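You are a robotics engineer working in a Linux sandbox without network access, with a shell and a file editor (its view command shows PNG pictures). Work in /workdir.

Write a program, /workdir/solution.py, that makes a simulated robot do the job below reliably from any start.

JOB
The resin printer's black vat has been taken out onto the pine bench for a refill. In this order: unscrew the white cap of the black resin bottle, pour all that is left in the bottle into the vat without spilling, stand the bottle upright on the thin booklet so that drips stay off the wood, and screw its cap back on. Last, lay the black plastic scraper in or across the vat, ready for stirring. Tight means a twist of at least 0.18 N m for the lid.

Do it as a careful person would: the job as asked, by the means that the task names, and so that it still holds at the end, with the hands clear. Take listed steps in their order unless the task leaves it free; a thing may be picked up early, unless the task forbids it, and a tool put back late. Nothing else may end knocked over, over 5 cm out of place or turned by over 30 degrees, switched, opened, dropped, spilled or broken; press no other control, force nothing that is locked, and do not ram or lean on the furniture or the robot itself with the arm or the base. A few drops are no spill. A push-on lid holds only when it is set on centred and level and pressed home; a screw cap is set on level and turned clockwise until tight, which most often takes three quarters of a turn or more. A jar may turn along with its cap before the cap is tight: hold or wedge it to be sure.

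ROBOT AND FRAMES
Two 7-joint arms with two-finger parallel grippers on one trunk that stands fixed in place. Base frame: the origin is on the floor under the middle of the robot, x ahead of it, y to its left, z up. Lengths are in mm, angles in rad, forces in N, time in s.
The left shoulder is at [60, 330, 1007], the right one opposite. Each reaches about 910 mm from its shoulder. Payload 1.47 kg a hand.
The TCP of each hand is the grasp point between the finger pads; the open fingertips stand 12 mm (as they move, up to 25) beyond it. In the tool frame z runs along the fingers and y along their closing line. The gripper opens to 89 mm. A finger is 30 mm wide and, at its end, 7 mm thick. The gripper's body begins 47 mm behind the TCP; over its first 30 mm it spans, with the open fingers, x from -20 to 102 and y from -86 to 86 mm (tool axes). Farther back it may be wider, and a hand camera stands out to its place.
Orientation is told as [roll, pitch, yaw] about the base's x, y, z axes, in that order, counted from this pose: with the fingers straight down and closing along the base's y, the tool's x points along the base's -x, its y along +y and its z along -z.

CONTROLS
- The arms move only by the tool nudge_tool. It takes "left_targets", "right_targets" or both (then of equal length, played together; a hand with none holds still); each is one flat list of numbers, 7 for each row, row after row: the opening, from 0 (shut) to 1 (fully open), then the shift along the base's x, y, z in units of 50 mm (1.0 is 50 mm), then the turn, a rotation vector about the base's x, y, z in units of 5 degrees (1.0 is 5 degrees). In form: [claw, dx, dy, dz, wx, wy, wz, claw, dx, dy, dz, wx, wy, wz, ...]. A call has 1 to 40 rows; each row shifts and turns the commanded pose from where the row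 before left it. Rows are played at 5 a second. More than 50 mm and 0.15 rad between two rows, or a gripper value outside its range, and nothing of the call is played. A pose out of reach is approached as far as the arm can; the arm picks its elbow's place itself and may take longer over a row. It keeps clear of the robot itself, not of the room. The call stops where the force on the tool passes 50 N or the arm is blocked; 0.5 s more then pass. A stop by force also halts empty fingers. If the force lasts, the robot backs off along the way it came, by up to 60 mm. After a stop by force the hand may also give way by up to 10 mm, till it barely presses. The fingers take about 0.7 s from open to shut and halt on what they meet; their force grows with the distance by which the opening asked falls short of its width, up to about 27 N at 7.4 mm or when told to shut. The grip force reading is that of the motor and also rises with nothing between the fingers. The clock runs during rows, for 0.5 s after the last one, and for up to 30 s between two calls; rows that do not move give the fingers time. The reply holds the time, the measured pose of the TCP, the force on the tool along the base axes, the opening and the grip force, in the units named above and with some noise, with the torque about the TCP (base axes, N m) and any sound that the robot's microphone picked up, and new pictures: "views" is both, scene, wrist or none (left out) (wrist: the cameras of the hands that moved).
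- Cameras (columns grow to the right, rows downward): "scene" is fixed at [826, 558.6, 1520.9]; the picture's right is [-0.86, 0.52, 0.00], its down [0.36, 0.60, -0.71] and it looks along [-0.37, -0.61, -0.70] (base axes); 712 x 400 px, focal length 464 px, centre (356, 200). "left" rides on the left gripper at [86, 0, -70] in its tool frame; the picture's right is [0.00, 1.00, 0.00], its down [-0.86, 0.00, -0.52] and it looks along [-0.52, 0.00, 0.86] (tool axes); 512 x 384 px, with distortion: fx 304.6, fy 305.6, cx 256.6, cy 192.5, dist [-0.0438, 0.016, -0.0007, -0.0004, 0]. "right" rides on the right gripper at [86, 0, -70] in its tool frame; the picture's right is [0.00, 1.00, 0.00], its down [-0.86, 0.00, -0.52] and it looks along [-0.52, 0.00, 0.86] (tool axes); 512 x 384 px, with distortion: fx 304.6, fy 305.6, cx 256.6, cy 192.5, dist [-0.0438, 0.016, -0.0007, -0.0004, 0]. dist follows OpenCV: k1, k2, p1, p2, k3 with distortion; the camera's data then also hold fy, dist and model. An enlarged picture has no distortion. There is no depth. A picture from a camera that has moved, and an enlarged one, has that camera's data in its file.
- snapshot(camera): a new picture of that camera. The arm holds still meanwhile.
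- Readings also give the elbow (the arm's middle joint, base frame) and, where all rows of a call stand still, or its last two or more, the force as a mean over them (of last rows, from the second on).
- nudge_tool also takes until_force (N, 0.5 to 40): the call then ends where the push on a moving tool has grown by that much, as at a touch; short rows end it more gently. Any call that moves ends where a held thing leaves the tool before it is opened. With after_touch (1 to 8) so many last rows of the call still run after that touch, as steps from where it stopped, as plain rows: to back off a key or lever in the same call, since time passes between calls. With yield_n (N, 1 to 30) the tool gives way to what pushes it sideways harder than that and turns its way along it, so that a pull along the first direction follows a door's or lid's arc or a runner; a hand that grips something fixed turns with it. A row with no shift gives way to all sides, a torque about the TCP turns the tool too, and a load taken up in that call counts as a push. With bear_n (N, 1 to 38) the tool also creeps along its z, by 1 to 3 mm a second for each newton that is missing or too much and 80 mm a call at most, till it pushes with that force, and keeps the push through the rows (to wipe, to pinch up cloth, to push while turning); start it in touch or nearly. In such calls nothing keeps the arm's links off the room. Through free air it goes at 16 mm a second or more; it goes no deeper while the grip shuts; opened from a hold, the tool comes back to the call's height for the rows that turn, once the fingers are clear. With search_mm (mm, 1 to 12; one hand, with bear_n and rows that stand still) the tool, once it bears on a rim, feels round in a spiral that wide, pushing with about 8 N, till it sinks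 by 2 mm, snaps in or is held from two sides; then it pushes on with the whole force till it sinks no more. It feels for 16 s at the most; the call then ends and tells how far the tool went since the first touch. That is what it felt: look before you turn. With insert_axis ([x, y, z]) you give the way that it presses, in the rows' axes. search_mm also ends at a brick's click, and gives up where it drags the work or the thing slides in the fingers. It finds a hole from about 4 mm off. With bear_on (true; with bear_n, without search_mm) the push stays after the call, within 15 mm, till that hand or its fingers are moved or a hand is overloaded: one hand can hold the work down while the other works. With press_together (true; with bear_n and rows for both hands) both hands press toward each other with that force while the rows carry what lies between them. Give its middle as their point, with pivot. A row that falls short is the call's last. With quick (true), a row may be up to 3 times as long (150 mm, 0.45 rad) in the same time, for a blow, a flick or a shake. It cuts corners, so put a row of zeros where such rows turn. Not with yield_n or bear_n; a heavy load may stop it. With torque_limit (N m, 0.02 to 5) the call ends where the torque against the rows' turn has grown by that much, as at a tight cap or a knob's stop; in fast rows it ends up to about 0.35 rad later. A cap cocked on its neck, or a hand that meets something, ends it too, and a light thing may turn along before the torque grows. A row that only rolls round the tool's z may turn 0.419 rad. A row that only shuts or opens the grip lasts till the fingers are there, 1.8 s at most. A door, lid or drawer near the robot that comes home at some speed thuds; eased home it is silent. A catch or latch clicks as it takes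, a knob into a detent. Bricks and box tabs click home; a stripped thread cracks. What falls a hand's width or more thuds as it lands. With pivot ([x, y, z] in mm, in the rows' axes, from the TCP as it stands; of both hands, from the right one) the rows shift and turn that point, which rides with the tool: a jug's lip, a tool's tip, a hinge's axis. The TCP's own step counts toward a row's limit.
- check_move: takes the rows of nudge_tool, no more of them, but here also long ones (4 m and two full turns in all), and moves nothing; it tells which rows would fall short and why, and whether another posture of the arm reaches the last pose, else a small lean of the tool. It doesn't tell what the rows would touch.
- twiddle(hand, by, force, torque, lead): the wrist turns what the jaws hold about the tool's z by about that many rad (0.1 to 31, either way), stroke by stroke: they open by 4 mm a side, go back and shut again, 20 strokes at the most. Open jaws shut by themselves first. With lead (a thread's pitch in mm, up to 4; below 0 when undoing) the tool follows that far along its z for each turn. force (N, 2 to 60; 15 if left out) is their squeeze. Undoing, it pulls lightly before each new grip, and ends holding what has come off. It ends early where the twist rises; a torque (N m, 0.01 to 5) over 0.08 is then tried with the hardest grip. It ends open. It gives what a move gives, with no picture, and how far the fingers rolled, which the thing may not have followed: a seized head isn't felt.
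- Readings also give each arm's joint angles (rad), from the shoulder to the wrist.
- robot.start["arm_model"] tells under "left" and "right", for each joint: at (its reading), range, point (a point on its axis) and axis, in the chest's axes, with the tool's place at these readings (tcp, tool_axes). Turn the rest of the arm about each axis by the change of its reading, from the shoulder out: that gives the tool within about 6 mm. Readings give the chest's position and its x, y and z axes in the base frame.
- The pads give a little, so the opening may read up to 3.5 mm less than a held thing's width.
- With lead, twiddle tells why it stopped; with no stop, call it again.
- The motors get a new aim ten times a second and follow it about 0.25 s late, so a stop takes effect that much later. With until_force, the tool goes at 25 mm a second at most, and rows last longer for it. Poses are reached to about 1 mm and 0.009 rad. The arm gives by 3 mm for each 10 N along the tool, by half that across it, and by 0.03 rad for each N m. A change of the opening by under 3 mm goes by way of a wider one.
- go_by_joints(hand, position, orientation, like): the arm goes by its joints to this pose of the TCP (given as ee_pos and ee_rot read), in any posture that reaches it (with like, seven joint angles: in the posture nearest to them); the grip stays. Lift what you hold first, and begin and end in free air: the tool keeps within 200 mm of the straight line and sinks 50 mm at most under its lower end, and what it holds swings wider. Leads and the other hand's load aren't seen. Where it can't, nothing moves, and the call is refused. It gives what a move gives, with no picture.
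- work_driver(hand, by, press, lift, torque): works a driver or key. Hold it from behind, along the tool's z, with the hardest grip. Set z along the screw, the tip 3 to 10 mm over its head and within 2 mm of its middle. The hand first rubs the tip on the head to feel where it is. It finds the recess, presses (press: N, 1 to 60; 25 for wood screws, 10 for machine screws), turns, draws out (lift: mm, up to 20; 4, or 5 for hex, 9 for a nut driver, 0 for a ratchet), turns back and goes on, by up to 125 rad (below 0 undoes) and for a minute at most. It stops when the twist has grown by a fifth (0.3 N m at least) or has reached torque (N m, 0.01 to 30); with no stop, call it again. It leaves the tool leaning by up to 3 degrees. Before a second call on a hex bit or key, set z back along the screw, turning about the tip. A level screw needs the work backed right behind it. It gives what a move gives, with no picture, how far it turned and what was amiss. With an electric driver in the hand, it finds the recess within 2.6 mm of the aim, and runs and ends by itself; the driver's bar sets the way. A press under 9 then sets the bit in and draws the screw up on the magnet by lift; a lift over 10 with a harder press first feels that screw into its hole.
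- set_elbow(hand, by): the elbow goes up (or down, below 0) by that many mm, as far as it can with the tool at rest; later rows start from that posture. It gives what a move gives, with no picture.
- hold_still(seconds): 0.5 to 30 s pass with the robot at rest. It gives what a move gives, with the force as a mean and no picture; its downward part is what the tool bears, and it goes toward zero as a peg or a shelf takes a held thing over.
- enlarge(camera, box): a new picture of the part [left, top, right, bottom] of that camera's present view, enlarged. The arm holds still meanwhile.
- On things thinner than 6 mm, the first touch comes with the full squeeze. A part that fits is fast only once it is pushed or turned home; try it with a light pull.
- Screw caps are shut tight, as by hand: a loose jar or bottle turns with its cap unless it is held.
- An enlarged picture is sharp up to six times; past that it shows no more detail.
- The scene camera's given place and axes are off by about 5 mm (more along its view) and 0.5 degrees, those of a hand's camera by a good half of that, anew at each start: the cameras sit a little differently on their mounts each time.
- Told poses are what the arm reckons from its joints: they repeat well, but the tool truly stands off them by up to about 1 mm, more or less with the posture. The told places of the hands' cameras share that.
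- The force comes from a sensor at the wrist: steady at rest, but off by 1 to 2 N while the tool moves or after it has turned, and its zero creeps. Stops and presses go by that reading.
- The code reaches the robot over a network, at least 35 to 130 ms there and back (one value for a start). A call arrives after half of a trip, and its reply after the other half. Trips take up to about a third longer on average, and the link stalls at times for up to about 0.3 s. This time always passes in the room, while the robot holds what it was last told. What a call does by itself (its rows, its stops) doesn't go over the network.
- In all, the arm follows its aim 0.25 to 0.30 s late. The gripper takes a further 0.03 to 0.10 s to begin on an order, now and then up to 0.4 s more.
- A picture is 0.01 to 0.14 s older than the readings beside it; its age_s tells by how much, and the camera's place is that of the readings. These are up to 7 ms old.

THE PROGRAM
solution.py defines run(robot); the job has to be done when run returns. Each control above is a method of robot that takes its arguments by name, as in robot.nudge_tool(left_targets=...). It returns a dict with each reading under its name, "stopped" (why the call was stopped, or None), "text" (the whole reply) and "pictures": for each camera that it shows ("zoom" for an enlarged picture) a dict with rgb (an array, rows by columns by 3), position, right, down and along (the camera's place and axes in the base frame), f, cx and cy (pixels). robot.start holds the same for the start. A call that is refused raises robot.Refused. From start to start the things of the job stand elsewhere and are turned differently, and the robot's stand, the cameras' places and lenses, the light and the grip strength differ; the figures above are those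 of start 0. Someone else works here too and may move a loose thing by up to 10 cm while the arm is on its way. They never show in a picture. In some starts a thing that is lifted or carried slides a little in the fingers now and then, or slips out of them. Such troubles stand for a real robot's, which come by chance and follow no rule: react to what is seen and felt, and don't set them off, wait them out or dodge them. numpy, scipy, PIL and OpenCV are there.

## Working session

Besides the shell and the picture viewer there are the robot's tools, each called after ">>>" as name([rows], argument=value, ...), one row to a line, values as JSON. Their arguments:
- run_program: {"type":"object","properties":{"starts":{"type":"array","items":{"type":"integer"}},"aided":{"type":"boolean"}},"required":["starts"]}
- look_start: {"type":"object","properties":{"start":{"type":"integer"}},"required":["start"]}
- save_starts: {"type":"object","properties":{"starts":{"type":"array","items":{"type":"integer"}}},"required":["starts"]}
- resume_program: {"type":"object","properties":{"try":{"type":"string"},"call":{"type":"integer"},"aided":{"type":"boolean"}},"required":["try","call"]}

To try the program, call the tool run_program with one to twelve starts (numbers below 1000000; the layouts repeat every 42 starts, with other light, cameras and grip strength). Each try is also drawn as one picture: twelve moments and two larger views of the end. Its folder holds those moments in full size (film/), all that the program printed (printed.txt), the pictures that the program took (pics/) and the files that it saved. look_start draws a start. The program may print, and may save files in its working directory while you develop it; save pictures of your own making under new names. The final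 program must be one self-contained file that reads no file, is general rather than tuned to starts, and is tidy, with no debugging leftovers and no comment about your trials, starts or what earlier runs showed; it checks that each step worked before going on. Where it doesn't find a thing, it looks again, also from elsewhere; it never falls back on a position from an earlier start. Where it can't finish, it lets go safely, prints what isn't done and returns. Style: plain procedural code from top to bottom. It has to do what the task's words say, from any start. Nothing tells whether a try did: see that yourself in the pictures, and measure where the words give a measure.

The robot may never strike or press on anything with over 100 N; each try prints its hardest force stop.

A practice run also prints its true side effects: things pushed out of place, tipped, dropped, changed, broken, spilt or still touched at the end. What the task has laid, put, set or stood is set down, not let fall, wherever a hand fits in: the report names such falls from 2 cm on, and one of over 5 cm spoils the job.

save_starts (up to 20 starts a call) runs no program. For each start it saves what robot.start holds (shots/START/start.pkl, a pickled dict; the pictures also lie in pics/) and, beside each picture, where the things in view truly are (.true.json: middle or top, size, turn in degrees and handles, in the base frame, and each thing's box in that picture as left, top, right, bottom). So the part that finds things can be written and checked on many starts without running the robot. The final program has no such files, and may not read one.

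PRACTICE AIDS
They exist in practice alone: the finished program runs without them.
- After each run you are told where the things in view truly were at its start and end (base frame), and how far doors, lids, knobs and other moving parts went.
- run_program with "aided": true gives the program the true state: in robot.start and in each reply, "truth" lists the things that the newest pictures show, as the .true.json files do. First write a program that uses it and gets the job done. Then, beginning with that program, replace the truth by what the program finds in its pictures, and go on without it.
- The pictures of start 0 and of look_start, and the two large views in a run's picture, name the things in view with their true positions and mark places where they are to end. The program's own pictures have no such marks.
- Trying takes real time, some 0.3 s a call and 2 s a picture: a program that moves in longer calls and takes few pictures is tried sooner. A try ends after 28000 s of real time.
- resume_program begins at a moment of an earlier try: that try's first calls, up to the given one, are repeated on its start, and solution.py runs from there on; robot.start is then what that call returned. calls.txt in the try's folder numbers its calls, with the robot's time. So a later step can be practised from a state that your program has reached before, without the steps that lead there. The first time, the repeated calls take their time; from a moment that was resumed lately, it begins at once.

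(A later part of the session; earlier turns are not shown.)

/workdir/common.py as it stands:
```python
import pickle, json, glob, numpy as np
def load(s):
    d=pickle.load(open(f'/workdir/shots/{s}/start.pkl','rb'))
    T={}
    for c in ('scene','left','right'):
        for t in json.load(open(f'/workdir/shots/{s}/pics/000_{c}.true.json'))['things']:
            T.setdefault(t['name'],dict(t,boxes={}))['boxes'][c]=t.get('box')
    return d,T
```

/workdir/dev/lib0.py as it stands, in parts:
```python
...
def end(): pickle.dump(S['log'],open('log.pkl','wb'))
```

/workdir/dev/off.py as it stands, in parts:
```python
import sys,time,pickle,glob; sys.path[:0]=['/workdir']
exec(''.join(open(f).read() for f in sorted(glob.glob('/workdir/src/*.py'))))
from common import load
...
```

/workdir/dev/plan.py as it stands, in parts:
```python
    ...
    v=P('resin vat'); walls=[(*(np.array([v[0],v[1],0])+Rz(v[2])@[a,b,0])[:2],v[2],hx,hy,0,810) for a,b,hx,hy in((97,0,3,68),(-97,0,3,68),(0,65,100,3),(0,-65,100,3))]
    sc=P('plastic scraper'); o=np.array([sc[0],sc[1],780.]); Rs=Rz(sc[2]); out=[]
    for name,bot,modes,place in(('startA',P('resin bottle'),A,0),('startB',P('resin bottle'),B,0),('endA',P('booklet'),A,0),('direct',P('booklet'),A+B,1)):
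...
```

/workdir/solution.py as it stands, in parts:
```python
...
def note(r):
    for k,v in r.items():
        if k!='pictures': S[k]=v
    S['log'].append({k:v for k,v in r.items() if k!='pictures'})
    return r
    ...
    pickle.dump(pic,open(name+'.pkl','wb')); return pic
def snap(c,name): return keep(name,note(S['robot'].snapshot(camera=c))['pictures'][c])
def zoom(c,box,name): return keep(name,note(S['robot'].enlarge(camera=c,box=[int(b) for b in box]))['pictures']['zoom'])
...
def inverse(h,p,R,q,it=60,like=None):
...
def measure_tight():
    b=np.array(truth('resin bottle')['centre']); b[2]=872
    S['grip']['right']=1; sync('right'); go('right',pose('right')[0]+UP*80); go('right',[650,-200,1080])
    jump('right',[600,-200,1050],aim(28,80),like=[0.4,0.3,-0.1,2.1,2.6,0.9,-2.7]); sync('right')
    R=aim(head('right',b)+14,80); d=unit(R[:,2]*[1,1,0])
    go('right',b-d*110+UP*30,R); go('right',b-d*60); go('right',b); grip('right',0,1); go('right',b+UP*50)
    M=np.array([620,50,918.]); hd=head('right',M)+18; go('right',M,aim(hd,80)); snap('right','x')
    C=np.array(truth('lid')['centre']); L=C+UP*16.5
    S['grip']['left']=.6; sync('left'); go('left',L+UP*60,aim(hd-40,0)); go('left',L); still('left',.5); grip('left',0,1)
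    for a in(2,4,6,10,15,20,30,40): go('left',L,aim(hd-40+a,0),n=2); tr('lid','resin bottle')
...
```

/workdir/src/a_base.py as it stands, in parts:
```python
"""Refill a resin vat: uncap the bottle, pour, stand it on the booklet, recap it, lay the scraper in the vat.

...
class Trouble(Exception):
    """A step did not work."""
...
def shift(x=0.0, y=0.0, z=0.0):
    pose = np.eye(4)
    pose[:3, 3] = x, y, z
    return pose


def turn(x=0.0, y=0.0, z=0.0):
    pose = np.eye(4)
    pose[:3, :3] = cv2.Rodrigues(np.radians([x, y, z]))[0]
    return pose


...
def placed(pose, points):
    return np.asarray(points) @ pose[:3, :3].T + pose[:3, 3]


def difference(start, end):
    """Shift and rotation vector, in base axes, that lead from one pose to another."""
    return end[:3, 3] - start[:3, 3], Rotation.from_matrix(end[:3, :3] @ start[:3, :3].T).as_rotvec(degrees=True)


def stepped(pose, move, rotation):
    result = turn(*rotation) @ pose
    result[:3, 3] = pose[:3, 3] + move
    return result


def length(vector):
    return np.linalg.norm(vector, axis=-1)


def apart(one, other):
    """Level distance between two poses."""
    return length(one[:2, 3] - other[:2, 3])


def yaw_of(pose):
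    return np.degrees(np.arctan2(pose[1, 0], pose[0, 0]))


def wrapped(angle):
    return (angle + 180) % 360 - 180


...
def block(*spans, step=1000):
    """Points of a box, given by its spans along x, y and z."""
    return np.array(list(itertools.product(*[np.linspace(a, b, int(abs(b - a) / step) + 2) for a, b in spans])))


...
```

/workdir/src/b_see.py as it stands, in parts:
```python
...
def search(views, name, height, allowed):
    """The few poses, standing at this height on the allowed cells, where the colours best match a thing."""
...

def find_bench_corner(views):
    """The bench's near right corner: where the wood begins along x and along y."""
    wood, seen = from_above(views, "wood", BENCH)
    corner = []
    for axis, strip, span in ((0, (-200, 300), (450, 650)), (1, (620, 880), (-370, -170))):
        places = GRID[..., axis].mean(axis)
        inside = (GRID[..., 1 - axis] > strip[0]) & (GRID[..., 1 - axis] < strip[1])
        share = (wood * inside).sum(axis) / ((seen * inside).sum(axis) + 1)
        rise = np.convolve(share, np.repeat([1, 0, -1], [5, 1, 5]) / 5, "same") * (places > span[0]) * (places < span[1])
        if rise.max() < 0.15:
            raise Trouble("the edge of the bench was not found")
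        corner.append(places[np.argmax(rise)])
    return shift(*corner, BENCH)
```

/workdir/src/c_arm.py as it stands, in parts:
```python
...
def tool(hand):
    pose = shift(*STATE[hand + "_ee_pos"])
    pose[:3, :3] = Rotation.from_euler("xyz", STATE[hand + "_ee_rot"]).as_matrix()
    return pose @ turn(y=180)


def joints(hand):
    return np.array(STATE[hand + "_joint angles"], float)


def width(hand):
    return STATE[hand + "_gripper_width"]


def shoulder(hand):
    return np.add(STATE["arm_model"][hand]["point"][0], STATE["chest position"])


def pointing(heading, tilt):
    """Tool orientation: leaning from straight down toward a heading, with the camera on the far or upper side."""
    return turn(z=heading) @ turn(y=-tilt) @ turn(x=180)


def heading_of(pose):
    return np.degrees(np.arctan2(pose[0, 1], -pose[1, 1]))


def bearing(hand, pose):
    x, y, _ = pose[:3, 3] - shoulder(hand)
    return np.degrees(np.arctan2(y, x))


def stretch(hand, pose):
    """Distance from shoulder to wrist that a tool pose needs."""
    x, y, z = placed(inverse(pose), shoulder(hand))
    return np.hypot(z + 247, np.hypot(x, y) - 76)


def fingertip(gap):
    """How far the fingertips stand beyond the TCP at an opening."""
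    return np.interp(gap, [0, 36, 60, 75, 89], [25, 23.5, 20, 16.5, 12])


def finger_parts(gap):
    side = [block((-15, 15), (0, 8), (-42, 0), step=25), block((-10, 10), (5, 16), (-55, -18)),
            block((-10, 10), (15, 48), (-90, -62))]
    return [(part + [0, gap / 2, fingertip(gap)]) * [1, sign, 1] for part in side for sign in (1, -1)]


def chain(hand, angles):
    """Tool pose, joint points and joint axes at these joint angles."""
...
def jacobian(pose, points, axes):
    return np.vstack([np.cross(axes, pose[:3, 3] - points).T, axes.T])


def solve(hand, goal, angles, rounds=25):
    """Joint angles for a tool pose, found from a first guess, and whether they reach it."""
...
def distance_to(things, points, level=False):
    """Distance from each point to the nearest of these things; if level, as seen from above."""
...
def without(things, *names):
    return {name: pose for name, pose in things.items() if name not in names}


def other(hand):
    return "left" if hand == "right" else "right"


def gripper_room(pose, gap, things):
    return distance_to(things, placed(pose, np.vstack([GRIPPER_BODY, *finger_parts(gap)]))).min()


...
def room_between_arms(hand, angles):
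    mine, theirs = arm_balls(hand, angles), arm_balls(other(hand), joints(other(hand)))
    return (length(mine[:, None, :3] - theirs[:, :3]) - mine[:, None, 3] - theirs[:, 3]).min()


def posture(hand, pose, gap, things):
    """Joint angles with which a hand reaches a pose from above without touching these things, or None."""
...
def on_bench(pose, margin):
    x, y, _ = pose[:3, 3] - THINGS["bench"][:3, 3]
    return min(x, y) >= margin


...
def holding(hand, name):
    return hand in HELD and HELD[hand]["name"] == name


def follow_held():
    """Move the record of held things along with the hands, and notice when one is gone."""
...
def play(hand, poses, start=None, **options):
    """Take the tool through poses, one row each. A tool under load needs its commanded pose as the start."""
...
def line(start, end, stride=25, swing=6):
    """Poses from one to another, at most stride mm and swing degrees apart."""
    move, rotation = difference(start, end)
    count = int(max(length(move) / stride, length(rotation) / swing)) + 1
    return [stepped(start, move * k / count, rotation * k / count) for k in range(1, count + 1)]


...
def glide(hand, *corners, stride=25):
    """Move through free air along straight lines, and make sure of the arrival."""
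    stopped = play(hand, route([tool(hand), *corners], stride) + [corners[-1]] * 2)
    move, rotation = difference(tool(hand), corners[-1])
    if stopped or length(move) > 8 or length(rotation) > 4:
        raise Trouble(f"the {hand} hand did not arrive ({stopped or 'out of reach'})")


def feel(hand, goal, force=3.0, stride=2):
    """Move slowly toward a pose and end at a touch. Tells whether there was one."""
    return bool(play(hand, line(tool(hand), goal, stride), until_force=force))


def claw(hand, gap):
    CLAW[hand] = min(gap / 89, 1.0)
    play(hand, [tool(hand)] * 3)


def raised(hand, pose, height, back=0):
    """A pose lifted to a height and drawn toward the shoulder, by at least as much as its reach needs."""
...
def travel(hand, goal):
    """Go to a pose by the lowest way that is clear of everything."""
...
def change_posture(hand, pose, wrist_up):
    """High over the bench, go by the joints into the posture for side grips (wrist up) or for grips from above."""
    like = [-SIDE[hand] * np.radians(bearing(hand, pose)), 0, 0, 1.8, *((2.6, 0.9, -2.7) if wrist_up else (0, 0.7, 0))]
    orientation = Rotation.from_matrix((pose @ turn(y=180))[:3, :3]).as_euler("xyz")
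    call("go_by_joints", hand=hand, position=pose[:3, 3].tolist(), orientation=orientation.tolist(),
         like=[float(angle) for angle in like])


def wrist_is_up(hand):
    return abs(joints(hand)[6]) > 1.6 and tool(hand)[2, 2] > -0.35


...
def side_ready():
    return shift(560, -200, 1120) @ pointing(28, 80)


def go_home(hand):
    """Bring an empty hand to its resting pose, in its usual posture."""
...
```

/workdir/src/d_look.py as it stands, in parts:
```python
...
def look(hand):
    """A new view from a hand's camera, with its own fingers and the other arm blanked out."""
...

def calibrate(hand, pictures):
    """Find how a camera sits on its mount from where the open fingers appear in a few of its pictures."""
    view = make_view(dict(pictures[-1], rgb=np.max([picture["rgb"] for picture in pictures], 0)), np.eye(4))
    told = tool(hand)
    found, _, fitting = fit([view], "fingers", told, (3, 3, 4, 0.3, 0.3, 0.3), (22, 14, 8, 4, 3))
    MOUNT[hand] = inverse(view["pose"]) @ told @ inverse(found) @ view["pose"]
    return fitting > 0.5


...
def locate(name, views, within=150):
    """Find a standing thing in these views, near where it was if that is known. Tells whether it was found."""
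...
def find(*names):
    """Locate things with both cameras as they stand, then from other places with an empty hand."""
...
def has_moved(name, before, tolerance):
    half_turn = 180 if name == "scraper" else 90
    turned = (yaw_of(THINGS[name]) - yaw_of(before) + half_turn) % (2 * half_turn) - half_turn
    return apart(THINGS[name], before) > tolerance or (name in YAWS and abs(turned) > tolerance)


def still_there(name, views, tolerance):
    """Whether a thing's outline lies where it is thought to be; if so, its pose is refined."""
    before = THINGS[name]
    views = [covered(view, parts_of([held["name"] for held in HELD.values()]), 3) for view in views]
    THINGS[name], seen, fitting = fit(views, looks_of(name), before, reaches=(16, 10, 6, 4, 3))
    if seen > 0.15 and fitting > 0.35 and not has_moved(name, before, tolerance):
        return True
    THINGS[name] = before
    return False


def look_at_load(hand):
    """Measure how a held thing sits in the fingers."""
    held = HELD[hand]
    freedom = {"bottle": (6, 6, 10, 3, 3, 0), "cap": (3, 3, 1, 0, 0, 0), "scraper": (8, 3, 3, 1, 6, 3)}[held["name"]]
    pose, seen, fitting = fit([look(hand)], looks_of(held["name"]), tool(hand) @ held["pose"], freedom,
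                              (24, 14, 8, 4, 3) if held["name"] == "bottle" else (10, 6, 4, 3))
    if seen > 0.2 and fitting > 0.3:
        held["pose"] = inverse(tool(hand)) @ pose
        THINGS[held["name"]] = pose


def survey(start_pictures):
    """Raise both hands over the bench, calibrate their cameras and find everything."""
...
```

```bash
cd /workdir && cat > src/e_job.py <<'E'
# ---------------------------------------------------------------- taking and putting

def backed_off(goal, distance):
    """The pose from which a grip is entered and to which it is left: behind a side grip, above any other."""
    back, up = (1.5, 0.3) if goal[2, 2] > -0.35 else (0.3 * length(goal[:2, 2]), 1.0)
    return shift(*placed(turn(z=heading_of(goal)), [-back * distance, 0, up * distance])) @ goal


def hover(hand, goal, distance):
    pose = backed_off(goal, distance)
    return raised(hand, pose, pose[2, 3])


def take(name, choose_grip):
    """Grip a standing thing. choose_grip gives the hand, its pose, the opening to go in with and the width to expect."""
    for _ in range(6):
        hand, goal, gap, expected = choose_grip()
        if other(hand) not in HELD:
            go_home(other(hand))
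        claw(hand, max(gap, 70))
        above = hover(hand, goal, 70)
        travel(hand, above)
        before = THINGS[name]
        if not locate(name, [look(hand)]):
            find(name)
            continue
        if has_moved(name, before, 12):
            continue
        spin = yaw_of(THINGS[name]) - yaw_of(before) if name in YAWS else 0
        goal = shift(*THINGS[name][:3, 3]) @ turn(z=spin) @ shift(*-before[:3, 3]) @ goal
        CLAW[hand] = gap / 89
        glide(hand, hover(hand, goal, 40))
        if not still_there(name, [look(hand)], 5):
            continue
        feel(hand, goal, 4, stride=5)
        if length(difference(tool(hand), goal)[0]) < 4 and still_there(name, [look(hand)], 7):
            claw(hand, 0)
            if abs(width(hand) - expected) < 5:
                HELD[hand] = {"name": name, "pose": inverse(tool(hand)) @ THINGS[name], "width": width(hand), "gap": gap}
                look_at_load(hand)
                return hand
            claw(hand, gap)
        glide(hand, above)
    raise Trouble(f"the {name} could not be gripped")


def release(hand):
    claw(hand, HELD.pop(hand)["gap"])


def tool_for(hand, pose):
    """The tool pose that brings a hand's load to this pose."""
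    return pose @ inverse(HELD[hand]["pose"])


def upright_at(hand, place, heading):
    """The tool pose with this heading that stands a hand's round load upright on a place."""
    return tool_for(hand, shift(*place[:3, 3]) @ turn(z=heading - heading_of(tool_for(hand, np.eye(4)))))


def set_down(hand, goal, tolerance=6):
    """Lower the load until it bears. Tells whether that was at the expected height."""
    glide(hand, shift(z=max(tool(hand)[2, 3] - goal[2, 3], 6)) @ goal)
    touched = feel(hand, shift(z=-10) @ goal)
    return touched and abs(tool(hand)[2, 3] - goal[2, 3]) < tolerance


def leave(hand):
    release(hand)
    glide(hand, hover(hand, tool(hand), 20), hover(hand, tool(hand), 65), stride=15)


def free_spots(near, things, room, step=12):
    """Places on the bench with this much room round them, nearest first."""
    points = placed(THINGS["bench"], block((50, 340), (50, 640), (0, 0), step=step)[::2])
    points = points[distance_to(things, points, level=True) > room]
    return [shift(*point) for point in points[np.argsort(length(points[:, :2] - near[:2, 3]))]]


# ---------------------------------------------------------------- the bottle

def reach(hand, place):
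    return length(place[:2, 3] - shoulder(hand)[:2])


def side_heading(place):
    return bearing("right", place) + 14


def side_grip(place):
    return shift(*place[:3, 3]) @ shift(z=BOTTLE_HOLD) @ pointing(side_heading(place), 80)


def cap_grip(place, heading, tilt):
    """Tool pose on a cap whose lower edge is at this place; a leaning tool puts the pads' low corners on its axis."""
    return shift(*place[:3, 3]) @ shift(z=2) @ pointing(heading, tilt) @ shift(15 * min(tilt / 40, 1), 0, -fingertip(36))


def cap_on(bottle):
    return bottle @ shift(z=CAP_SEAT)


def workable(place, margin):
    """Whether the right hand can hold the bottle here while the left turns its cap from above."""
    things = without(THINGS, "bottle")
    turns = [cap_grip(shift(z=30) @ cap_on(place), side_heading(place) + angle, 0) for angle in (-40, 40)]
    return (reach("right", place) < 865 - margin and gripper_room(side_grip(place), 89, things) > 8
            and all(stretch("left", pose) < STRETCH - margin and gripper_room(pose, 54, things) > 8 for pose in turns))


def work_place():
    for room in (70, 55, 45):
        for spot in free_spots(THINGS["bottle"], without(THINGS, "bottle"), room):
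            if workable(spot, 12) and parking(spot) is not None:
                return spot
    raise Trouble("no free place to open the bottle")


def left_grip_on_cap():
    cap = cap_on(THINGS["bottle"])
    for tilt, aside in itertools.product((0, 20, 30, 40, 50, 58), (0, -20, 20)):
        goal = cap_grip(cap, bearing("left", cap) + aside, tilt)
        if stretch("left", goal) < STRETCH - 8 and posture("left", goal, 60, without(THINGS, "bottle")) is not None:
            return "left", goal, 60, 35.5
    raise Trouble("the bottle is out of reach")


def carry_bottle(hand, place, heading):
    """Carry the bottle low over the bench to just above a place."""
    glide(hand, shift(z=max(0, BENCH + 16 - THINGS["bottle"][2, 3])) @ tool(hand), stride=8)
    look_at_load(hand)
    travel(hand, shift(z=16) @ upright_at(hand, place, heading))
    look_at_load(hand)


def move_bottle(hand):
    """Stand the bottle where both hands can work on it, and keep hold of it."""
    place = work_place()
    heading = side_heading(place) if hand == "right" else heading_of(tool(hand))
    carry_bottle(hand, place, heading)
    if not set_down(hand, upright_at(hand, place, heading)):
        raise Trouble("the bottle did not come to stand on the bench")


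def hold_bottle():
    """Take the bottle from the side with the right hand; the left first fetches one that stands too far for that."""
    if holding("right", "bottle"):
        return
    if holding("left", "bottle") or (reach("right", THINGS["bottle"]) > 865 and "cap" not in THINGS):
        if not holding("left", "bottle"):
            take("bottle", left_grip_on_cap)
        move_bottle("left")
        leave("left")
    take("bottle", right_grip_on_body)


def right_grip_on_body():
    if reach("right", THINGS["bottle"]) > 875:
        raise Trouble("the bottle is too far for the right hand")
    if not wrist_is_up("right"):
        go_home("left")
        go_home("right")
        change_posture("right", side_ready(), True)
    return "right", side_grip(THINGS["bottle"]), 89, 69.5


def unscrew_cap():
    if "cap" in THINGS:
        return
    hold_bottle()
    bottle = THINGS["bottle"]
    if bottle[2, 3] > BENCH + 6 or not workable(bottle, 0) or parking(bottle) is None:
        move_bottle("right")
    look_at_load("right")
    cap, middle = cap_on(THINGS["bottle"]), heading_of(tool("right"))
    claw("left", 54)
    travel("left", hover("left", cap_grip(cap, middle - 40, 0), 45))
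    glide("left", shift(z=24) @ cap_grip(cap, middle - 40, 0))
    if feel("left", cap_grip(cap, middle - 40, 0), 5, stride=4):
        raise Trouble("the left fingers met something on their way round the cap")
    for stroke in range(12):
        grips = [cap_grip(shift(z=min(0.75 * (stroke + part), 3)) @ cap, middle - 40 + 80 * part, 0)
                 for part in np.linspace(0, 1, 15)]
        glide("left", grips[0])
        claw("left", 0)
        if abs(width("left") - 35.5) > 4 or play("left", grips[1:]):
            raise Trouble("the left hand could not turn the cap")
        if stroke >= 3 and not feel("left", shift(z=12) @ tool("left"), 4, stride=1):
            break
        claw("left", 48)
    else:
        raise Trouble("the cap does not come off")
    held = {"name": "cap", "pose": inverse(cap_grip(np.eye(4), 0, 0)), "width": width("left"), "gap": 54}
    glide("left", shift(z=14) @ tool("left"), stride=6)
    if abs(width("left") - 35.5) > 4:
        raise Trouble("the fingers slid off the cap")
    HELD["left"] = held
    follow_held()


def parking(bottle):
    """A left tool pose that stands the cap on the bench where the right hand can fetch it, or None."""
    things = dict(without(THINGS, "cap"), bottle=bottle)
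    later = dict(things, bottle=THINGS["booklet"])
    holder = placed(side_grip(bottle), GRIPPER_BALLS[:, :3])
    for spot in free_spots(bottle, things, 42):
        if reach("left", spot) > 705 or reach("right", spot) > 850 or right_grip_on_cap(spot, 40, later) is None:
            continue
        for heading in (50, 20, 80, -10, -40):
            goal = cap_grip(spot, heading, 0)
            gaps = length(placed(goal, GRIPPER_BALLS[:, :3])[:, None, :2] - holder[:, :2])
            if ((gaps - GRIPPER_BALLS[:, 3] - GRIPPER_BALLS[:, 3:]).min() > 10 and gripper_room(goal, 54, things) > 12
                    and stretch("left", goal) < STRETCH - 5 and posture("left", goal, 54, things) is not None):
                return goal
    return None


def park_cap():
    if holding("left", "cap"):
        goal = parking(THINGS["bottle"])
        if goal is None:
            raise Trouble("no free place for the cap")
        travel("left", shift(z=15) @ goal)
        look_at_load("left")
        if not set_down("left", goal):
            raise Trouble("the cap did not come to stand on the bench")
        leave("left")
    go_home("left")


def pouring_pose(roll):
    """Tool pose, rolled about the fingers, with the bottle's lip over the vat and everything clear of the rim."""
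    vat, held = THINGS["vat"], HELD["right"]["pose"]
    pose = upright_at("right", vat, side_heading(vat) + 4) @ turn(z=roll)
    lip = placed(pose, placed(held, [0, 0, 158]) + [0, 14, 0])
    spout = (pose @ held)[:2, 2] * 8
    hull = np.vstack([placed(held, SURFACE["bottle"]), GRIPPER_BODY, *finger_parts(70)])
    return shift(*(vat[:2, 3] - lip[:2] - spout), BENCH + 45 - placed(pose, hull)[:, 2].min()) @ pose


def roll_bottle(first, last, step):
    count = int(abs(last - first) / step) + 1
    if play("right", [pouring_pose(roll) for roll in np.linspace(first, last, count + 1)[1:]]):
        raise Trouble("the right hand met something over the vat")


def load(hand, seconds):
    call("hold_still", seconds=seconds)
    follow_held()
    return -STATE[hand + "_mean force"][2]


def watch(name):
    """Make sure with the left camera that a thing has stayed put, else find it anew. Tells whether it had stayed."""
    before = THINGS[name]
    if not still_there(name, [look("left")], 10):
        find(name)
    return not has_moved(name, before, 10)


def pour():
    hold_bottle()
    watch("vat")
    for _ in range(4):
        glide("right", shift(z=max(0, BENCH + 16 - THINGS["bottle"][2, 3])) @ tool("right"), stride=8)
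        travel("right", pouring_pose(0))
        look_at_load("right")
        roll_bottle(0, 45, 4)
        level = pouring_pose(0)
        if watch("vat"):
            break
        glide("right", shift(z=15) @ level)
    else:
        raise Trouble("the vat does not stay put")
    rolls = (45, 75, 95, 110, 130, 152)
    for first, last in zip(rolls, rolls[1:]):
        look_at_load("right")
        roll_bottle(first, last, 1.0)
        load("right", 1.5)
    weights = [load("right", 3), load("right", 3)]
    while len(weights) < 4 or (weights[-3] - weights[-1] > 0.03 and len(weights) < 12):
        weights.append(load("right", 3))
    roll_bottle(rolls[-1], 0, 4)


def stand_on_booklet():
    hold_bottle()
    find("booklet")
    for _ in range(4):
        carry_bottle("right", shift(z=4) @ THINGS["booklet"], side_heading(THINGS["booklet"]))
        if watch("booklet"):
            break
    booklet = THINGS["booklet"]
    if not set_down("right", upright_at("right", shift(z=4) @ booklet, side_heading(booklet))):
        raise Trouble("the bottle did not come to stand on the booklet")
    leave("right")
    views = [look(hand) for hand in HANDS]
    if not locate("bottle", views[:1]):
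        raise Trouble("the bottle is not seen standing")
    if locate("booklet", views) and apart(THINGS["bottle"], THINGS["booklet"]) > 20:
        raise Trouble("the bottle is off the middle of the booklet")


# ---------------------------------------------------------------- the cap

def right_grip_on_cap(cap, tilt, things):
    for aside in (0, 20, -20, 40, -40, 65, -65):
        goal = cap_grip(cap, bearing("right", cap) + aside, tilt)
        if posture("right", goal, 56, things) is not None:
            return goal
    return None


def screwing_plan():
    """Tool tilt, middle heading and half stroke with which the right hand can turn the cap where the bottle stands."""
    cap, things = cap_on(THINGS["bottle"]), without(THINGS, "bottle", "cap")
    for tilt, half in ((40, 28), (40, 20), (46, 20), (52, 20), (58, 15)):
        for aside in (0, -15, -30, -45, 45, 15):
            middle = bearing("right", cap) + aside
            postures = [posture("right", cap_grip(cap, middle + angle, tilt), 50, things) for angle in (-half, 0, half)]
            if all(angles is not None and angles[5] > 0.3 for angles in postures):
                return tilt, middle, half
    raise Trouble("the bottle's neck is out of reach")


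def grip_for_capping():
    goal = right_grip_on_cap(THINGS["cap"], screwing_plan()[0], without(THINGS, "cap"))
    if goal is None:
        raise Trouble("the cap is out of reach")
    return "right", goal, 56, 35.5


def seat_cap():
    if not holding("right", "cap"):
        go_home("left")
        go_home("right")
        find("bottle", "cap")
        take("cap", grip_for_capping)
        glide("right", hover("right", tool("right"), 16), stride=8)
    _, middle, half = screwing_plan()
    seat = upright_at("right", cap_on(THINGS["bottle"]), middle + half)
    travel("right", shift(*placed(turn(z=middle + half), [-50, 0, 40])) @ seat)
    look_at_load("right")
    before = THINGS["bottle"]
    if not locate("bottle", [look("right")]):
        find("bottle")
        raise Trouble("the bottle's neck was not in view")
    if has_moved("bottle", before, 15):
        raise Trouble("the bottle has been moved")
    seat = upright_at("right", cap_on(THINGS["bottle"]), middle + half)
    glide("right", shift(z=24) @ seat, stride=12)
    if not set_down("right", shift(z=2) @ seat, 4):
        glide("right", shift(z=30) @ seat, stride=8)
        raise Trouble("the cap did not go over the neck")
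    HELD["right"]["gap"] = 48
    release("right")


def pressed(poses, forces):
    """Commanded poses that make the springy right arm press straight down while the tool stays at these poses."""
    angles, commands = joints("right"), []
    for pose, force in zip(poses, forces):
        angles = solve("right", pose, angles)[0]
        slopes = jacobian(*chain("right", angles))
        give = slopes @ (slopes[2] * -force / JOINT_STIFFNESS)
        commands.append(stepped(pose, give[:3], np.degrees(give[3:])))
    return commands


def screw_stroke(cap, plan, press, twist):
    """Turn the cap clockwise once, pressing the bottle onto the booklet to hold it. Tells whether the twist was met."""
    tilt, middle, half = plan
    grips = [cap_grip(cap, middle + angle, tilt) for angle in np.arange(half, -half - 1, -4)]
    glide("right", grips[0])
    claw("right", 0)
    if abs(width("right") - 35.5) > 4:
        raise Trouble("the cap is not between the fingers")
    down = pressed([grips[0]] * 6, press * np.array([0.25, 0.5, 0.75, 0.85, 0.85, 0.85]))
    around = pressed(grips[1:], [press] * len(grips))
    if play("right", down, start=grips[0]):
        raise Trouble("the right hand could not press on the cap")
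    stopped = play("right", around, start=down[-1], torque_limit=twist)
    if not stopped:
        play("right", line(around[-1], grips[-1], 7), start=around[-1])
    claw("right", 48)
    return bool(stopped) and "torque" in stopped


def tighten_cap():
    plan = screwing_plan()
    cap = shift(z=0.5) @ cap_on(THINGS["bottle"])
    claw("right", 48)
    if length(difference(tool("right"), cap_grip(cap, plan[1], plan[0]))[0]) > 15:
        travel("right", hover("right", cap_grip(cap, plan[1] + plan[2], plan[0]), 30))
    stages = [(14, 0.12), (27, 0.22), (27, 0.22)]
    for _ in range(int(400 / plan[2])):
        if screw_stroke(cap, plan, *stages[0]):
            stages.pop(0)
        if not stages:
            break
    glide("right", hover("right", tool("right"), 20), hover("right", tool("right"), 65), stride=15)
    if stages:
        raise Trouble("the cap did not become tight")
    del THINGS["cap"]


# ---------------------------------------------------------------- the scraper

def scraper_grips():
    """Grips on the handle, handiest first: tool pose in the scraper's frame, opening to go in with, width held."""
    grips = []
    for tilt in (0, 15, 30, 40, 50, 58):
        corner = shift(15 * (tilt > 0))
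        for heading, along, lean in itertools.product((0, 180), (30, 45, 62), (0, 6, -6)):
            pose = (shift(along, 0, 2 + 0.45 * abs(lean)) @ turn(z=heading) @ turn(x=lean) @ pointing(0, tilt)
                    @ corner @ shift(z=-fingertip(24)))
            grips.append((tilt + 4 * abs(lean) + along / 4, pose, 42, 23))
        for heading in (90, -90):
            pose = shift(43.5, 0, 6.5) @ pointing(heading, tilt) @ corner @ shift(z=-fingertip(72))
            grips.append((tilt + 100, pose, 84, 71.5))
    return [grip[1:] for grip in sorted(grips, key=lambda grip: grip[0])]


def places_in_vat():
    return [THINGS["vat"] @ shift(z=4) @ turn(z=angle) for angle in (0, 180, 12, -12, 168, 192)]


def can_put(hand, grip, gap, places, things, heading):
    """Those of the places where a hand can lay the scraper with a grip, coming from this heading."""
    for place in places:
        toward = bearing(hand, place)
        if (abs(wrapped(heading_of(place @ grip) - toward) - wrapped(heading - toward)) < 170
                and posture(hand, place @ grip, gap, things) is not None):
            yield place


def scraper_moves(scraper, places, things, grips):
    """The ways to move the scraper to one of these places: hand, tool pose, opening, width and place."""
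    things = without(things, "scraper")
    for (grip, gap, expected), hand in itertools.product(grips, HANDS):
        goal = scraper @ grip
        if posture(hand, goal, gap, things) is not None:
            for place in can_put(hand, grip, gap, places, things, heading_of(goal)):
                yield hand, goal, gap, expected, place


def scraper_plan(later):
    """The next move of the scraper, given the things as they will stand when it is due: into the vat if one grip
    does that, else to a free place from which one does. Gives the move and whether it is the last."""
    scraper, grips = THINGS["scraper"], scraper_grips()
    firm = [grip for grip in grips if grip[1] < 60]
    move = next(scraper_moves(scraper, places_in_vat(), later, firm), None)
    if move:
        return move, True
    others, handy = without(THINGS, "scraper"), []
    level = [grip for grip in firm if abs(grip[0][2, 1]) < 0.01 and grip[0][2, 2] < -0.8]
    for spot, yaw in itertools.product(free_spots(scraper, others, 35, step=25), range(0, 360, 20)):
        place = spot @ turn(z=yaw)
        if (len(handy) < 150 and on_bench(place, 80)
                and distance_to(others, placed(place, SURFACE["scraper"]), level=True).min() > 15
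                and next(scraper_moves(place, places_in_vat()[:2], later, level[::3]), None)):
            handy.append(place)
    handy.sort(key=lambda place: apart(place, scraper) + abs(wrapped(yaw_of(place) - yaw_of(scraper))))
    move = next(scraper_moves(scraper, handy, THINGS, grips), None)
    if move is None:
        raise Trouble("the scraper is out of reach")
    return move, False


def lay_scraper(hand, place, height):
    """Carry the held scraper to this height over a place."""
    glide(hand, hover(hand, tool(hand), 18), stride=6)
    look_at_load(hand)
    travel(hand, shift(z=height) @ tool_for(hand, place))
    look_at_load(hand)


def make_scraper_handy(later=None):
    """Move the scraper nearer if it could not be brought into the vat from where it lies."""
    for _ in range(3):
        things = later or dict(THINGS, bottle=THINGS["booklet"])
        if not HELD:
            if scraper_plan(things)[1]:
                return
            take("scraper", lambda: remember_move(things))
        hand, place = next(iter(HELD)), STATE["scraper place"]
        lay_scraper(hand, place, 18)
        if not set_down(hand, tool_for(hand, place), 8):
            raise Trouble("the scraper did not come to lie on the bench")
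        leave(hand)
        if not locate("scraper", [look(hand)]):
            find("scraper")


def remember_move(things):
    *grip, STATE["scraper place"] = scraper_plan(things)[0]
    return grip


def scraper_into_vat():
    if not HELD:
        for hand in HANDS:
            go_home(hand)
        find("bottle", "vat", "scraper")
        make_scraper_handy(THINGS)
        take("scraper", lambda: remember_move(THINGS))
    hand = next(iter(HELD))
    for _ in range(4):
        grip, vat = inverse(HELD[hand]["pose"]), THINGS["vat"]
        place = next(can_put(hand, grip, 36, places_in_vat(), without(THINGS, "scraper"), heading_of(tool(hand))),
                     STATE["scraper place"])
        lay_scraper(hand, place, 45)
        if not still_there("vat", [look(hand), look(other(hand))], 8):
            find("vat")
        if not has_moved("vat", vat, 8):
            break
    if not set_down(hand, tool_for(hand, shift(*(THINGS["vat"] - vat)[:3, 3]) @ place), 12):
        raise Trouble("the scraper did not come to lie in the vat")
    leave(hand)


# ---------------------------------------------------------------- the job

def recover():
    """After a mishap: open and draw back the hands that hold nothing."""
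    for hand in HANDS[::-1]:
        if hand not in HELD and tool(hand)[2, 3] < 1050:
            claw(hand, 89 if wrist_is_up(hand) else min(89, max(54, width(hand) + 12)))
            glide(hand, hover(hand, tool(hand), 65), stride=15)


def attempt(step, tries=5):
    for number in range(tries):
        try:
            if number:
                recover()
            step()
            return True
        except (Trouble, STATE["robot"].Refused) as trouble:
            print(f"{step.__name__}: {trouble}")
    return False


def finish():
    for hand in HANDS:
        go_home(hand)


def run(robot):
    STATE.update(robot.start, robot=robot)
    CLAW.update(left=1.0, right=1.0)
    survey(robot.start["pictures"])
    for step in (make_scraper_handy, unscrew_cap, park_cap, pour, stand_on_booklet, seat_cap, tighten_cap,
                 scraper_into_vat, finish):
        if not attempt(step, 3):
            print("not done:", step.__name__)
            return
E
cat > dev/hook.py <<'E'


# ======== dev hook
import pickle, traceback, time as _time, zlib
np.set_printoptions(suppress=True, precision=1, linewidth=220)
_LOG = open('log.txt', 'w'); _N = {'calls': 0, 'pic': 0, 'depth': 0}; _TRUE = {}
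_NAMES = {'bottle': 'resin bottle', 'vat': 'resin vat', 'booklet': 'booklet', 'scraper': 'plastic scraper', 'cap': 'lid'}
def _log(*a): _LOG.write(' ' * _N['depth'] + ' '.join(str(x) for x in a) + '\n'); _LOG.flush()
def _fmt(x):
    if isinstance(x, np.ndarray) and x.shape == (4, 4): return f"<{x[0,3]:.0f},{x[1,3]:.0f},{x[2,3]:.0f} h{heading_of(x) if x[2,2]<.5 else yaw_of(x):.0f} t{np.degrees(np.arccos(min(1,abs(x[2,2])))):.0f}>"
    if isinstance(x, (tuple, list)) and len(x) < 7 and not any(isinstance(y, dict) for y in x): return '(' + ','.join(_fmt(y) for y in x) + ')'
    if isinstance(x, (float, np.floating)): return f'{x:.2f}'
    return str(x) if isinstance(x, (str, int, bool, np.bool_, type(None))) else '_'
def _err(n):
    t = _TRUE.get(_NAMES.get(n))
    if n not in THINGS: return ''
    if not t: return f'{n} {_fmt(THINGS[n])}'
    c = placed(THINGS[n], [0, 0, {'bottle': 79, 'vat': 15, 'booklet': 2, 'scraper': 6, 'cap': 8}[n]])
    return f"{n} {_fmt(THINGS[n])} ERR {c - t['centre']}" + (f" {(yaw_of(THINGS[n]) - t['yaw'] + 90) % 180 - 90:.1f}" if n in YAWS else '') + f" truetilt {t['tilt']}"
_call = call
def call(control, **k):
    r = _call(control, **k); _N['calls'] += 1
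    if control == 'snapshot':
        for t in r.get('truth') or []:
            o = _TRUE.get(t['name']); _TRUE[t['name']] = t
            if o and length(np.subtract(o['centre'], t['centre'])) > 4 and t['name'] not in [_NAMES[h['name']] for h in HELD.values()] + ['lid'] * ('cap' not in THINGS): _log('## MOVED', t['name'], o['centre'], t['centre'], t['tilt'])
        p = dict(r['pictures'][k['camera']]); p['rgb'] = cv2.imencode('.png', p['rgb'])[1]
        pickle.dump(dict(pic=p, hand=k['camera'], STATE={a: b for a, b in STATE.items() if a not in ('robot', 'pictures')}, THINGS=THINGS, HELD=HELD, MOUNT=MOUNT, CLAW=CLAW, true=_TRUE), open(f"c{_N['calls']:03d}.pkl", 'wb'))
        _log(f"[{_N['calls']}] snap {k['camera']}")
    else:
        h = k.get('hand') or ('left' if 'left_targets' in k else 'right')
        _log(f"[{_N['calls']}] t{r['time']:.0f} {control[:4]} {h[0]} {_fmt(tool(h))} F{r.get(h + '_mean force') or r[h + '_wrist_force']} T{r[h + '_torque']} w{width(h)} q{joints(h)}", (r['stopped'] or '')[:90], r.get('heard') or '')
    return r
def _wrap(name):
    f = globals()[name]
    def g(*a, **k):
        quiet = name in ('fit', 'search', 'screwing_plan', 'scraper_plan', 'work_place', 'calibrate', 'find_bench_corner', 'load')
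        if not quiet: _log('>', name, *[_fmt(x) for x in a])
        _N['depth'] += 1; t = _time.process_time()
        try: r = f(*a, **k)
        except Exception as e:
            if not getattr(e, 'told', 0): _log('!!', name, repr(e)); e.told = 1
            raise
        finally: _N['depth'] -= 1
        if name in ('locate', 'still_there'): _log('<', r, _err(a[0]))
        elif name == 'look_at_load': _log('<', _err(HELD[a[0]]['name']), HELD[a[0]]['pose'][:3, 3])
        elif name == 'calibrate': _log('<', name, r, MOUNT[a[0]][:3, 3])
        elif r is not None: _log('<', name, _fmt(r), f'{_time.process_time() - t:.0f}s' if _time.process_time() - t > 2 else '')
        return r
    g.__name__ = name; globals()[name] = g
for _n in 'fit search locate still_there look_at_load calibrate find_bench_corner find travel take set_down load screwing_plan scraper_plan work_place screw_stroke recover make_scraper_handy unscrew_cap park_cap pour stand_on_booklet seat_cap tighten_cap scraper_into_vat'.split():
    if _n in globals(): _wrap(_n)
_run = run
def run(robot):
    try: _run(robot)
    except Exception: _log(traceback.format_exc()); print(traceback.format_exc()[-600:])
    print('calls', _N['calls'], 'time', STATE['time'])
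E
cat > build.sh <<'E'
#!/bin/sh
# ./build.sh [extra dev files]  -> solution.py
cd /workdir; cat src/*.py "$@" > solution.py; python3 -m py_compile solution.py && wc -l solution.py
E
chmod +x build.sh; ./build.sh dev/hook.py; grep -h -o "w [0-9.]* [a-zA-Z].*" runs/009_start23/printed.txt | cut -c1-200 | sort | uniq | head -4
cat > dev/planall.py <<'E'
exec(open('/workdir/dev/off.py').read())
def F(x): return f"<{x[0,3]:.0f},{x[1,3]:.0f} h{heading_of(x) if x[2,2]<.5 else yaw_of(x):.0f} t{np.degrees(np.arccos(min(1,abs(x[2,2])))):.0f}>"
off={2:(-50,0),3:(-50,-50),13:(-50,-50),20:(-50,-50),27:(-50,-50),21:(-50,50),10:(50,-50),28:(50,50),1:(0,50),9:(0,50),22:(0,50),16:(0,-50),26:(0,-50),19:(0,-50),18:(-50,0),12:(-50,50),29:(-50,0)}
def setup(s):
    d,T=load(s); STATE.update(d); THINGS.clear(); dx,dy=off.get(s,(0,0)); THINGS['bench']=shift(548+dx,-273+dy,780)
    for n,tn in(('bottle','resin bottle'),('vat','resin vat'),('booklet','booklet'),('scraper','plastic scraper')): THINGS[n]=shift(*T[tn]['centre'][:2],780)@turn(z=T[tn]['yaw'])
if __name__=='__main__':
  for s in map(int,sys.argv[1:]) if sys.argv[1:] else range(30):
    setup(s); o=f'{s:2} '; t=time.time()
    try:
        m,last=scraper_plan(dict(THINGS,bottle=THINGS['booklet'])); o+=f"{m[0][0]}{m[2]} {F(m[1])} {'direct' if last else F(m[4])} {time.time()-t:.0f}s"
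        if not last: THINGS['scraper']=m[4]
    except Trouble as e: o+=str(e)
    o=o.ljust(62); b=THINGS['bottle']; t=time.time()
    try:
        W=b if workable(b,0) and parking(b) is not None else work_place()
        o+=f"{'stay' if W is b else 'L' if reach('right',b)>865 else 'R'} {W[:2,3].round()} park {F(parking(W))} {time.time()-t:.0f}s"
    except Trouble as e: o+=str(e)
    THINGS['bottle']=shift(z=4)@THINGS['booklet']
    try: p=screwing_plan(); o+=f" screw {reach('right',THINGS['bottle']):.0f} {p[0]} {p[1]-bearing('right',THINGS['bottle']):.0f} {p[2]}"
    except Trouble as e: o+=str(e)
    print(o,flush=True)
E
python3 dev/planall.py
```

```text
1337 solution.py
w 35.1 stopped in row 3 (right hand): the torque grew by the amount asked; the commanded pose is now the measured one
w 35.1 stopped in row 5 (right hand): the torque grew by the amount asked; the commanded pose is now the measured one
w 35.7 stopped in row 7 (right hand): the arm was blocked; the commanded pose is now the measured one
 0 r84 <800,-41 h16 t30> <767,-2 h-120 t0> 3s                 stay [685. 228.] park <621,-93 h80 t0> 0s screw 650 40 -45 20
 1 r42 <807,-5 h-0 t30> direct 0s                             R [656. 275.] park <644,-43 h80 t0> 0s screw 714 40 -45 28
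 2 r42 <755,-17 h5 t15> direct 0s                             stay [706. 185.] park <594,-117 h-40 t0> 1s screw 690 40 -45 20
 3 r42 <760,-105 h85 t15> direct 0s                           no free place to open the bottle screw 545 40 -45 20
 4 r42 <807,-55 h-0 t30> direct 0s                            L [598. 284.] park <598,-22 h80 t0> 0s screw 645 40 -45 20
 5 r84 <897,-199 h4 t40> <816,-76 h-140 t0> 2s                R [702. 225.] park <621,-93 h80 t0> 0s screw 683 40 -45 20
 6 r42 <872,-6 h40 t58> <791,-26 h0 t0> 4s                    no free place to open the bottle screw 613 40 -45 20
 7 r42 <799,-112 h-41 t30> direct 0s                          no free place to open the bottle screw 597 40 -45 20
 8 r42 <765,-42 h5 t15> direct 0s                             stay [704. 212.] park <610,-105 h50 t0> 0s screw 707 40 -45 20
 9 r42 <875,-120 h51 t50> direct 0s                           no free place to open the bottle screw 653 40 -45 20
10 the scraper is out of reach                                no free place to open the bottle screw 791 40 0 28
11 r84 <892,-88 h6 t50> <864,-149 h160 t0> 1s                 no free place to open the bottle screw 598 40 -45 20
12 r42 <804,21 h74 t58> <766,-124 h80 t0> 1s                  L [641. 287.] park <560,-67 h20 t0> 0s screw 635 40 -45 20
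13 r42 <859,-252 h4 t30> direct 0s                            R [699. 152.] park <571,-155 h50 t0> 0s screw 696 40 -45 20
14 r84 <848,-73 h-5 t40> <816,-125 h140 t0> 1s                no free place to open the bottle screw 618 40 -45 20
15 r84 <908,-210 h6 t50> <864,-174 h-140 t0> 1s               no free place to open the bottle screw 591 40 -45 20
16 r42 <730,-93 h15 t0> direct 0s                             no free place to open the bottle screw 602 40 -45 20
17 r84 <769,31 h38 t30> <791,-2 h160 t0> 1s                   L [702. 225.] park <598,-105 h-40 t0> 0s screw 601 40 -45 20
18 r84 <827,-5 h-9 t50> <766,-125 h120 t0> 1s                 stay [644. 206.] park <594,-93 h-40 t0> 0s screw 627 40 -45 20
19 r42 <828,-112 h7 t30> direct 0s                            L [702. 187.] park <598,-120 h-40 t0> 0s screw 703 40 -45 20
20 r42 <835,-157 h-21 t30> direct 0s                          R [699. 152.] park <571,-155 h50 t0> 1s screw 545 40 -45 20
21 r42 <549,-75 h95 t0> direct 0s                             R [710. 216.] park <641,-67 h-10 t0> 2s screw 746 40 -15 28
22 r42 <593,-88 h3 t0> direct 0s                              no free place to open the bottle screw 768 40 0 28
23 r42 <811,-73 h60 t30> direct 0s                            L [702. 225.] park <621,-93 h80 t0> 0s screw 813 40 0 28
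24 r42 <828,-49 h55 t31> direct 0s                            L [598. 308.] park <668,131 h-40 t0> 65s screw 732 40 -45 28
25 r84 <858,-26 h57 t58> <767,-51 h-20 t0> 2s                 stay [675. 232.] park <621,-93 h80 t0> 0s screw 678 40 -45 20
26 r84 <855,-127 h6 t30> <816,-101 h-140 t0> 2s               no free place to open the bottle screw 687 40 -45 20
27 r42 <764,-105 h-0 t15> direct 0s                           R [699. 152.] park <571,-155 h50 t0> 1s screw 661 40 -45 20
28 r42 <827,-6 h54 t40> direct 0s                             stay [662. 278.] park <648,-43 h80 t0> 0s screw 849 46 0 20
29 r42 <806,-51 h11 t30> direct 0s                            R [710. 190.] park <594,-129 h50 t0> 1s screw 734 40 -15 28
```

```bash
cd /workdir && cat > dev/ed.py <<'E'
import re,glob
def _files(): return sorted(glob.glob('/workdir/src/*.py'))
def sub(old,new):
    hits=[f for f in _files() if old in open(f).read()]
    assert len(hits)==1 and open(hits[0]).read().count(old)==1,(len(hits),old)
    s=open(hits[0]).read(); open(hits[0],'w').write(s.replace(old,new))
def fn(name,new):
    """replace a top-level function by new text"""
    for f in _files():
        s=open(f).read(); m=re.search(r'^def %s\(.*?(?=^\S|\Z)'%name,s,re.S|re.M)
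        if m: open(f,'w').write(s[:m.start()]+(new.strip('\n')+'\n\n\n' if new else '')+s[m.end():]); return
    raise KeyError(name)
E
python3 - <<'E'
exec(open('/workdir/dev/ed.py').read())
sub('if workable(spot, 12) and parking(spot) is not None:','if workable(spot, 12):')
sub(' or not workable(bottle, 0) or parking(bottle) is None:',' or not workable(bottle, 0):')
sub('(30, 45, 62)','(22, 42, 62)')
sub('tilt + 4 * abs(lean) + along / 4','tilt + 4 * abs(lean) + abs(along - 35) / 3')
fn('parking','''
def parking(near):
    """A left tool pose that stands the cap on the bench where the right hand can fetch it."""
    things = without(THINGS, "cap")
    later = dict(things, bottle=THINGS["booklet"])
    for spot in free_spots(near, things, 55) + free_spots(near, things, 35):
        if reach("left", spot) > 705 or reach("right", spot) > 830 or right_grip_on_cap(spot, 40, later) is None:
            continue
        for heading in (50, 20, 80, -10, -40):
            goal = cap_grip(spot, heading, 0)
            angles = posture("left", goal, 54, things)
            if angles is not None and room_between_arms("left", angles) > 15:
                return goal
    raise Trouble("no free place for the cap")
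''')
fn('park_cap','''
def bottle_over_vat():
    glide("right", shift(z=max(0, BENCH + 16 - THINGS["bottle"][2, 3])) @ tool("right"), stride=8)
    travel("right", pouring_pose(0))
    look_at_load("right")


def park_cap():
    if holding("left", "cap"):
        place = THINGS["bottle"]
        glide("left", raised("left", shift(-20, 100) @ tool("left"), tool("left")[2, 3] + 20), stride=15)
        bottle_over_vat()
        goal = parking(place)
        travel("left", shift(z=15) @ goal)
        look_at_load("left")
        if not set_down("left", goal):
            raise Trouble("the cap did not come to stand on the bench")
        leave("left")
    go_home("left")
''')
sub('''        glide("right", shift(z=max(0, BENCH + 16 - THINGS["bottle"][2, 3])) @ tool("right"), stride=8)
        travel("right", pouring_pose(0))
        look_at_load("right")
        roll''','''        bottle_over_vat()
        roll''')
fn('screwing_plan','''
def screwing_plan():
    """Tool tilt, middle heading and half stroke with which the right hand can turn the cap where the bottle stands."""
    cap, things = cap_on(THINGS["bottle"]), without(THINGS, "bottle", "cap")
    for tilt, half in ((0, 36), (15, 32), (28, 28), (40, 28), (40, 20), (46, 20), (52, 20), (58, 16)):
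        for aside in (0, -20, 20, -45, 45):
            middle = bearing("right", cap) + aside
            if all(posture("right", cap_grip(cap, middle + angle, tilt), 50, things) is not None
                   for angle in (-half, 0, half)):
                return tilt, middle, half
    raise Trouble("the bottle's neck is out of reach")
''')
fn('grip_for_capping','''
def grip_for_capping():
    for tilt in (40, 48, 56):
        goal = right_grip_on_cap(THINGS["cap"], tilt, without(THINGS, "cap"))
        seat = right_grip_on_cap(cap_on(THINGS["bottle"]), tilt, without(THINGS, "cap", "bottle"))
        if goal is not None and seat is not None:
            return "right", goal, 56, 35.5
    raise Trouble("the cap is out of reach")
''')
sub('''    _, middle, half = screwing_plan()
    seat = upright_at("right", cap_on(THINGS["bottle"]), middle + half)
    travel("right", shift(*placed(turn(z=middle + half), [-50, 0, 40])) @ seat)''','''    heading = bearing("right", THINGS["bottle"])
    seat = upright_at("right", cap_on(THINGS["bottle"]), heading)
    travel("right", shift(*placed(turn(z=heading), [-50, 0, 40])) @ seat)''')
sub('''cap_on(THINGS["bottle"]), middle + half)
    glide''','''cap_on(THINGS["bottle"]), heading)
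    glide''')
sub('''    if length(difference(tool("right"), cap_grip(cap, plan[1], plan[0]))[0]) > 15:
        travel("right", hover("right", cap_grip(cap, plan[1] + plan[2], plan[0]), 30))
''','''    glide("right", shift(z=30) @ tool("right"), stride=12)
    travel("right", shift(z=30) @ cap_grip(cap, plan[1] + plan[2], plan[0]))
''')
s=open('/workdir/dev/planall.py').read()
s=s.replace(" and parking(b) is not None","").replace("""        o+=f"{'stay'""","""        HELD['right']=dict(name='bottle',pose=inverse(side_grip(W))@W); P=pouring_pose(0); THINGS['bottle']=P@HELD['right']['pose']; STATE['right_joint angles']=solve('right',P,np.array([.5,.3,-.1,2.1,2.6,.9,-2.7]))[0]; HELD.clear()
        o+=f"{'stay'""")
open('/workdir/dev/planall.py','w').write(s)
E
python3 dev/planall.py | cut -c1-3,4-52,62-; ./build.sh dev/hook.py
```

```text
 0 r84 <800,-41 h16 t30> <767,-2 h-120 t0> 2s        no free place for the cap screw 650 0 0 36
 1 r42 <799,-5 h-0 t30> direct 0s                    no free place for the cap screw 714 15 0 32
 2 r42 <758,-17 h5 t15> direct 0s                    no free place for the cap screw 690 15 0 32
 3 r42 <760,-102 h85 t15> direct 0s                  no free place for the cap screw 545 0 0 36
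 4 r42 <819,-55 h-0 t30> direct 0s                   no free place for the cap screw 645 0 0 36
 5 r84 <897,-199 h4 t40> <791,-76 h-140 t0> 1s       no free place for the cap screw 683 0 0 36
 6 r42 <867,-13 h40 t58> <816,-149 h40 t0> 3s        no free place for the cap screw 613 0 0 36
 7 r42 <801,-114 h-41 t30> direct 0s                 no free place for the cap screw 597 0 0 36
 8 r42 <765,-42 h5 t15> direct 0s                    no free place for the cap screw 707 15 0 32
 9 r42 <870,-127 h51 t50> direct 0s                  no free place for the cap screw 653 0 0 36
10 r42 <913,-142 h1 t58> <793,-150 h20 t0> 1s        L [706. 175.] park <694,175 h50 t0> 0s screw 791 28 0 28
11 r84 <892,-88 h6 t50> <864,-149 h160 t0> 2s        no free place for the cap screw 598 0 0 36
12 r42 <802,13 h74 t58> <766,-124 h80 t0> 1s         no free place for the cap screw 635 0 0 36
13 r42 <871,-251 h4 t30> direct 0s                   no free place for the cap screw 696 15 0 32
14 r84 <848,-73 h-5 t40> <816,-125 h140 t0> 1s       no free place for the cap screw 618 0 0 36
15 r84 <908,-210 h6 t50> <840,-174 h-120 t0> 1s      no free place for the cap screw 591 0 0 36
16 r42 <730,-93 h15 t0> direct 0s                    no free place for the cap screw 602 0 0 36
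17 r84 <769,31 h38 t30> <791,-2 h160 t0> 2s          no free place for the cap screw 601 0 0 36
18 r84 <827,-5 h-9 t50> <766,-125 h120 t0> 1s        no free place for the cap screw 627 0 0 36
19 r42 <840,-111 h7 t30> direct 0s                   no free place for the cap screw 703 15 0 32
20 r42 <846,-161 h-21 t30> direct 0s                 no free place for the cap screw 545 0 0 36
21 r42 <548,-63 h95 t0> direct 0s                    stay [697. 178.] park <641,-67 h50 t0> 1s screw 746 15 0 32
22 r42 <581,-88 h3 t0> direct 0s                     no free place for the cap screw 768 28 0 28
23 r42 <811,-73 h60 t30> direct 0s                   no free place for the cap screw 813 40 0 28
24 r42 <828,-49 h55 t31> direct 0s                   L [691. 237.] park <668,143 h50 t0> 1s screw 732 15 0 32
25 r84 <858,-26 h57 t58> <767,-51 h-20 t0> 2s        no free place for the cap screw 678 0 0 36
26 r84 <855,-127 h6 t30> <816,-76 h-120 t0> 2s       no free place for the cap screw 687 0 0 36
27 r42 <776,-105 h-0 t15> direct 0s                  no free place for the cap screw 661 0 0 36
28 r42 <829,-3 h54 t40> direct 0s                    no free place for the cap screw 849 46 0 20
29 r42 <818,-49 h11 t30> direct 0s                   no free place for the cap screw 734 15 0 32
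1342 solution.py
```

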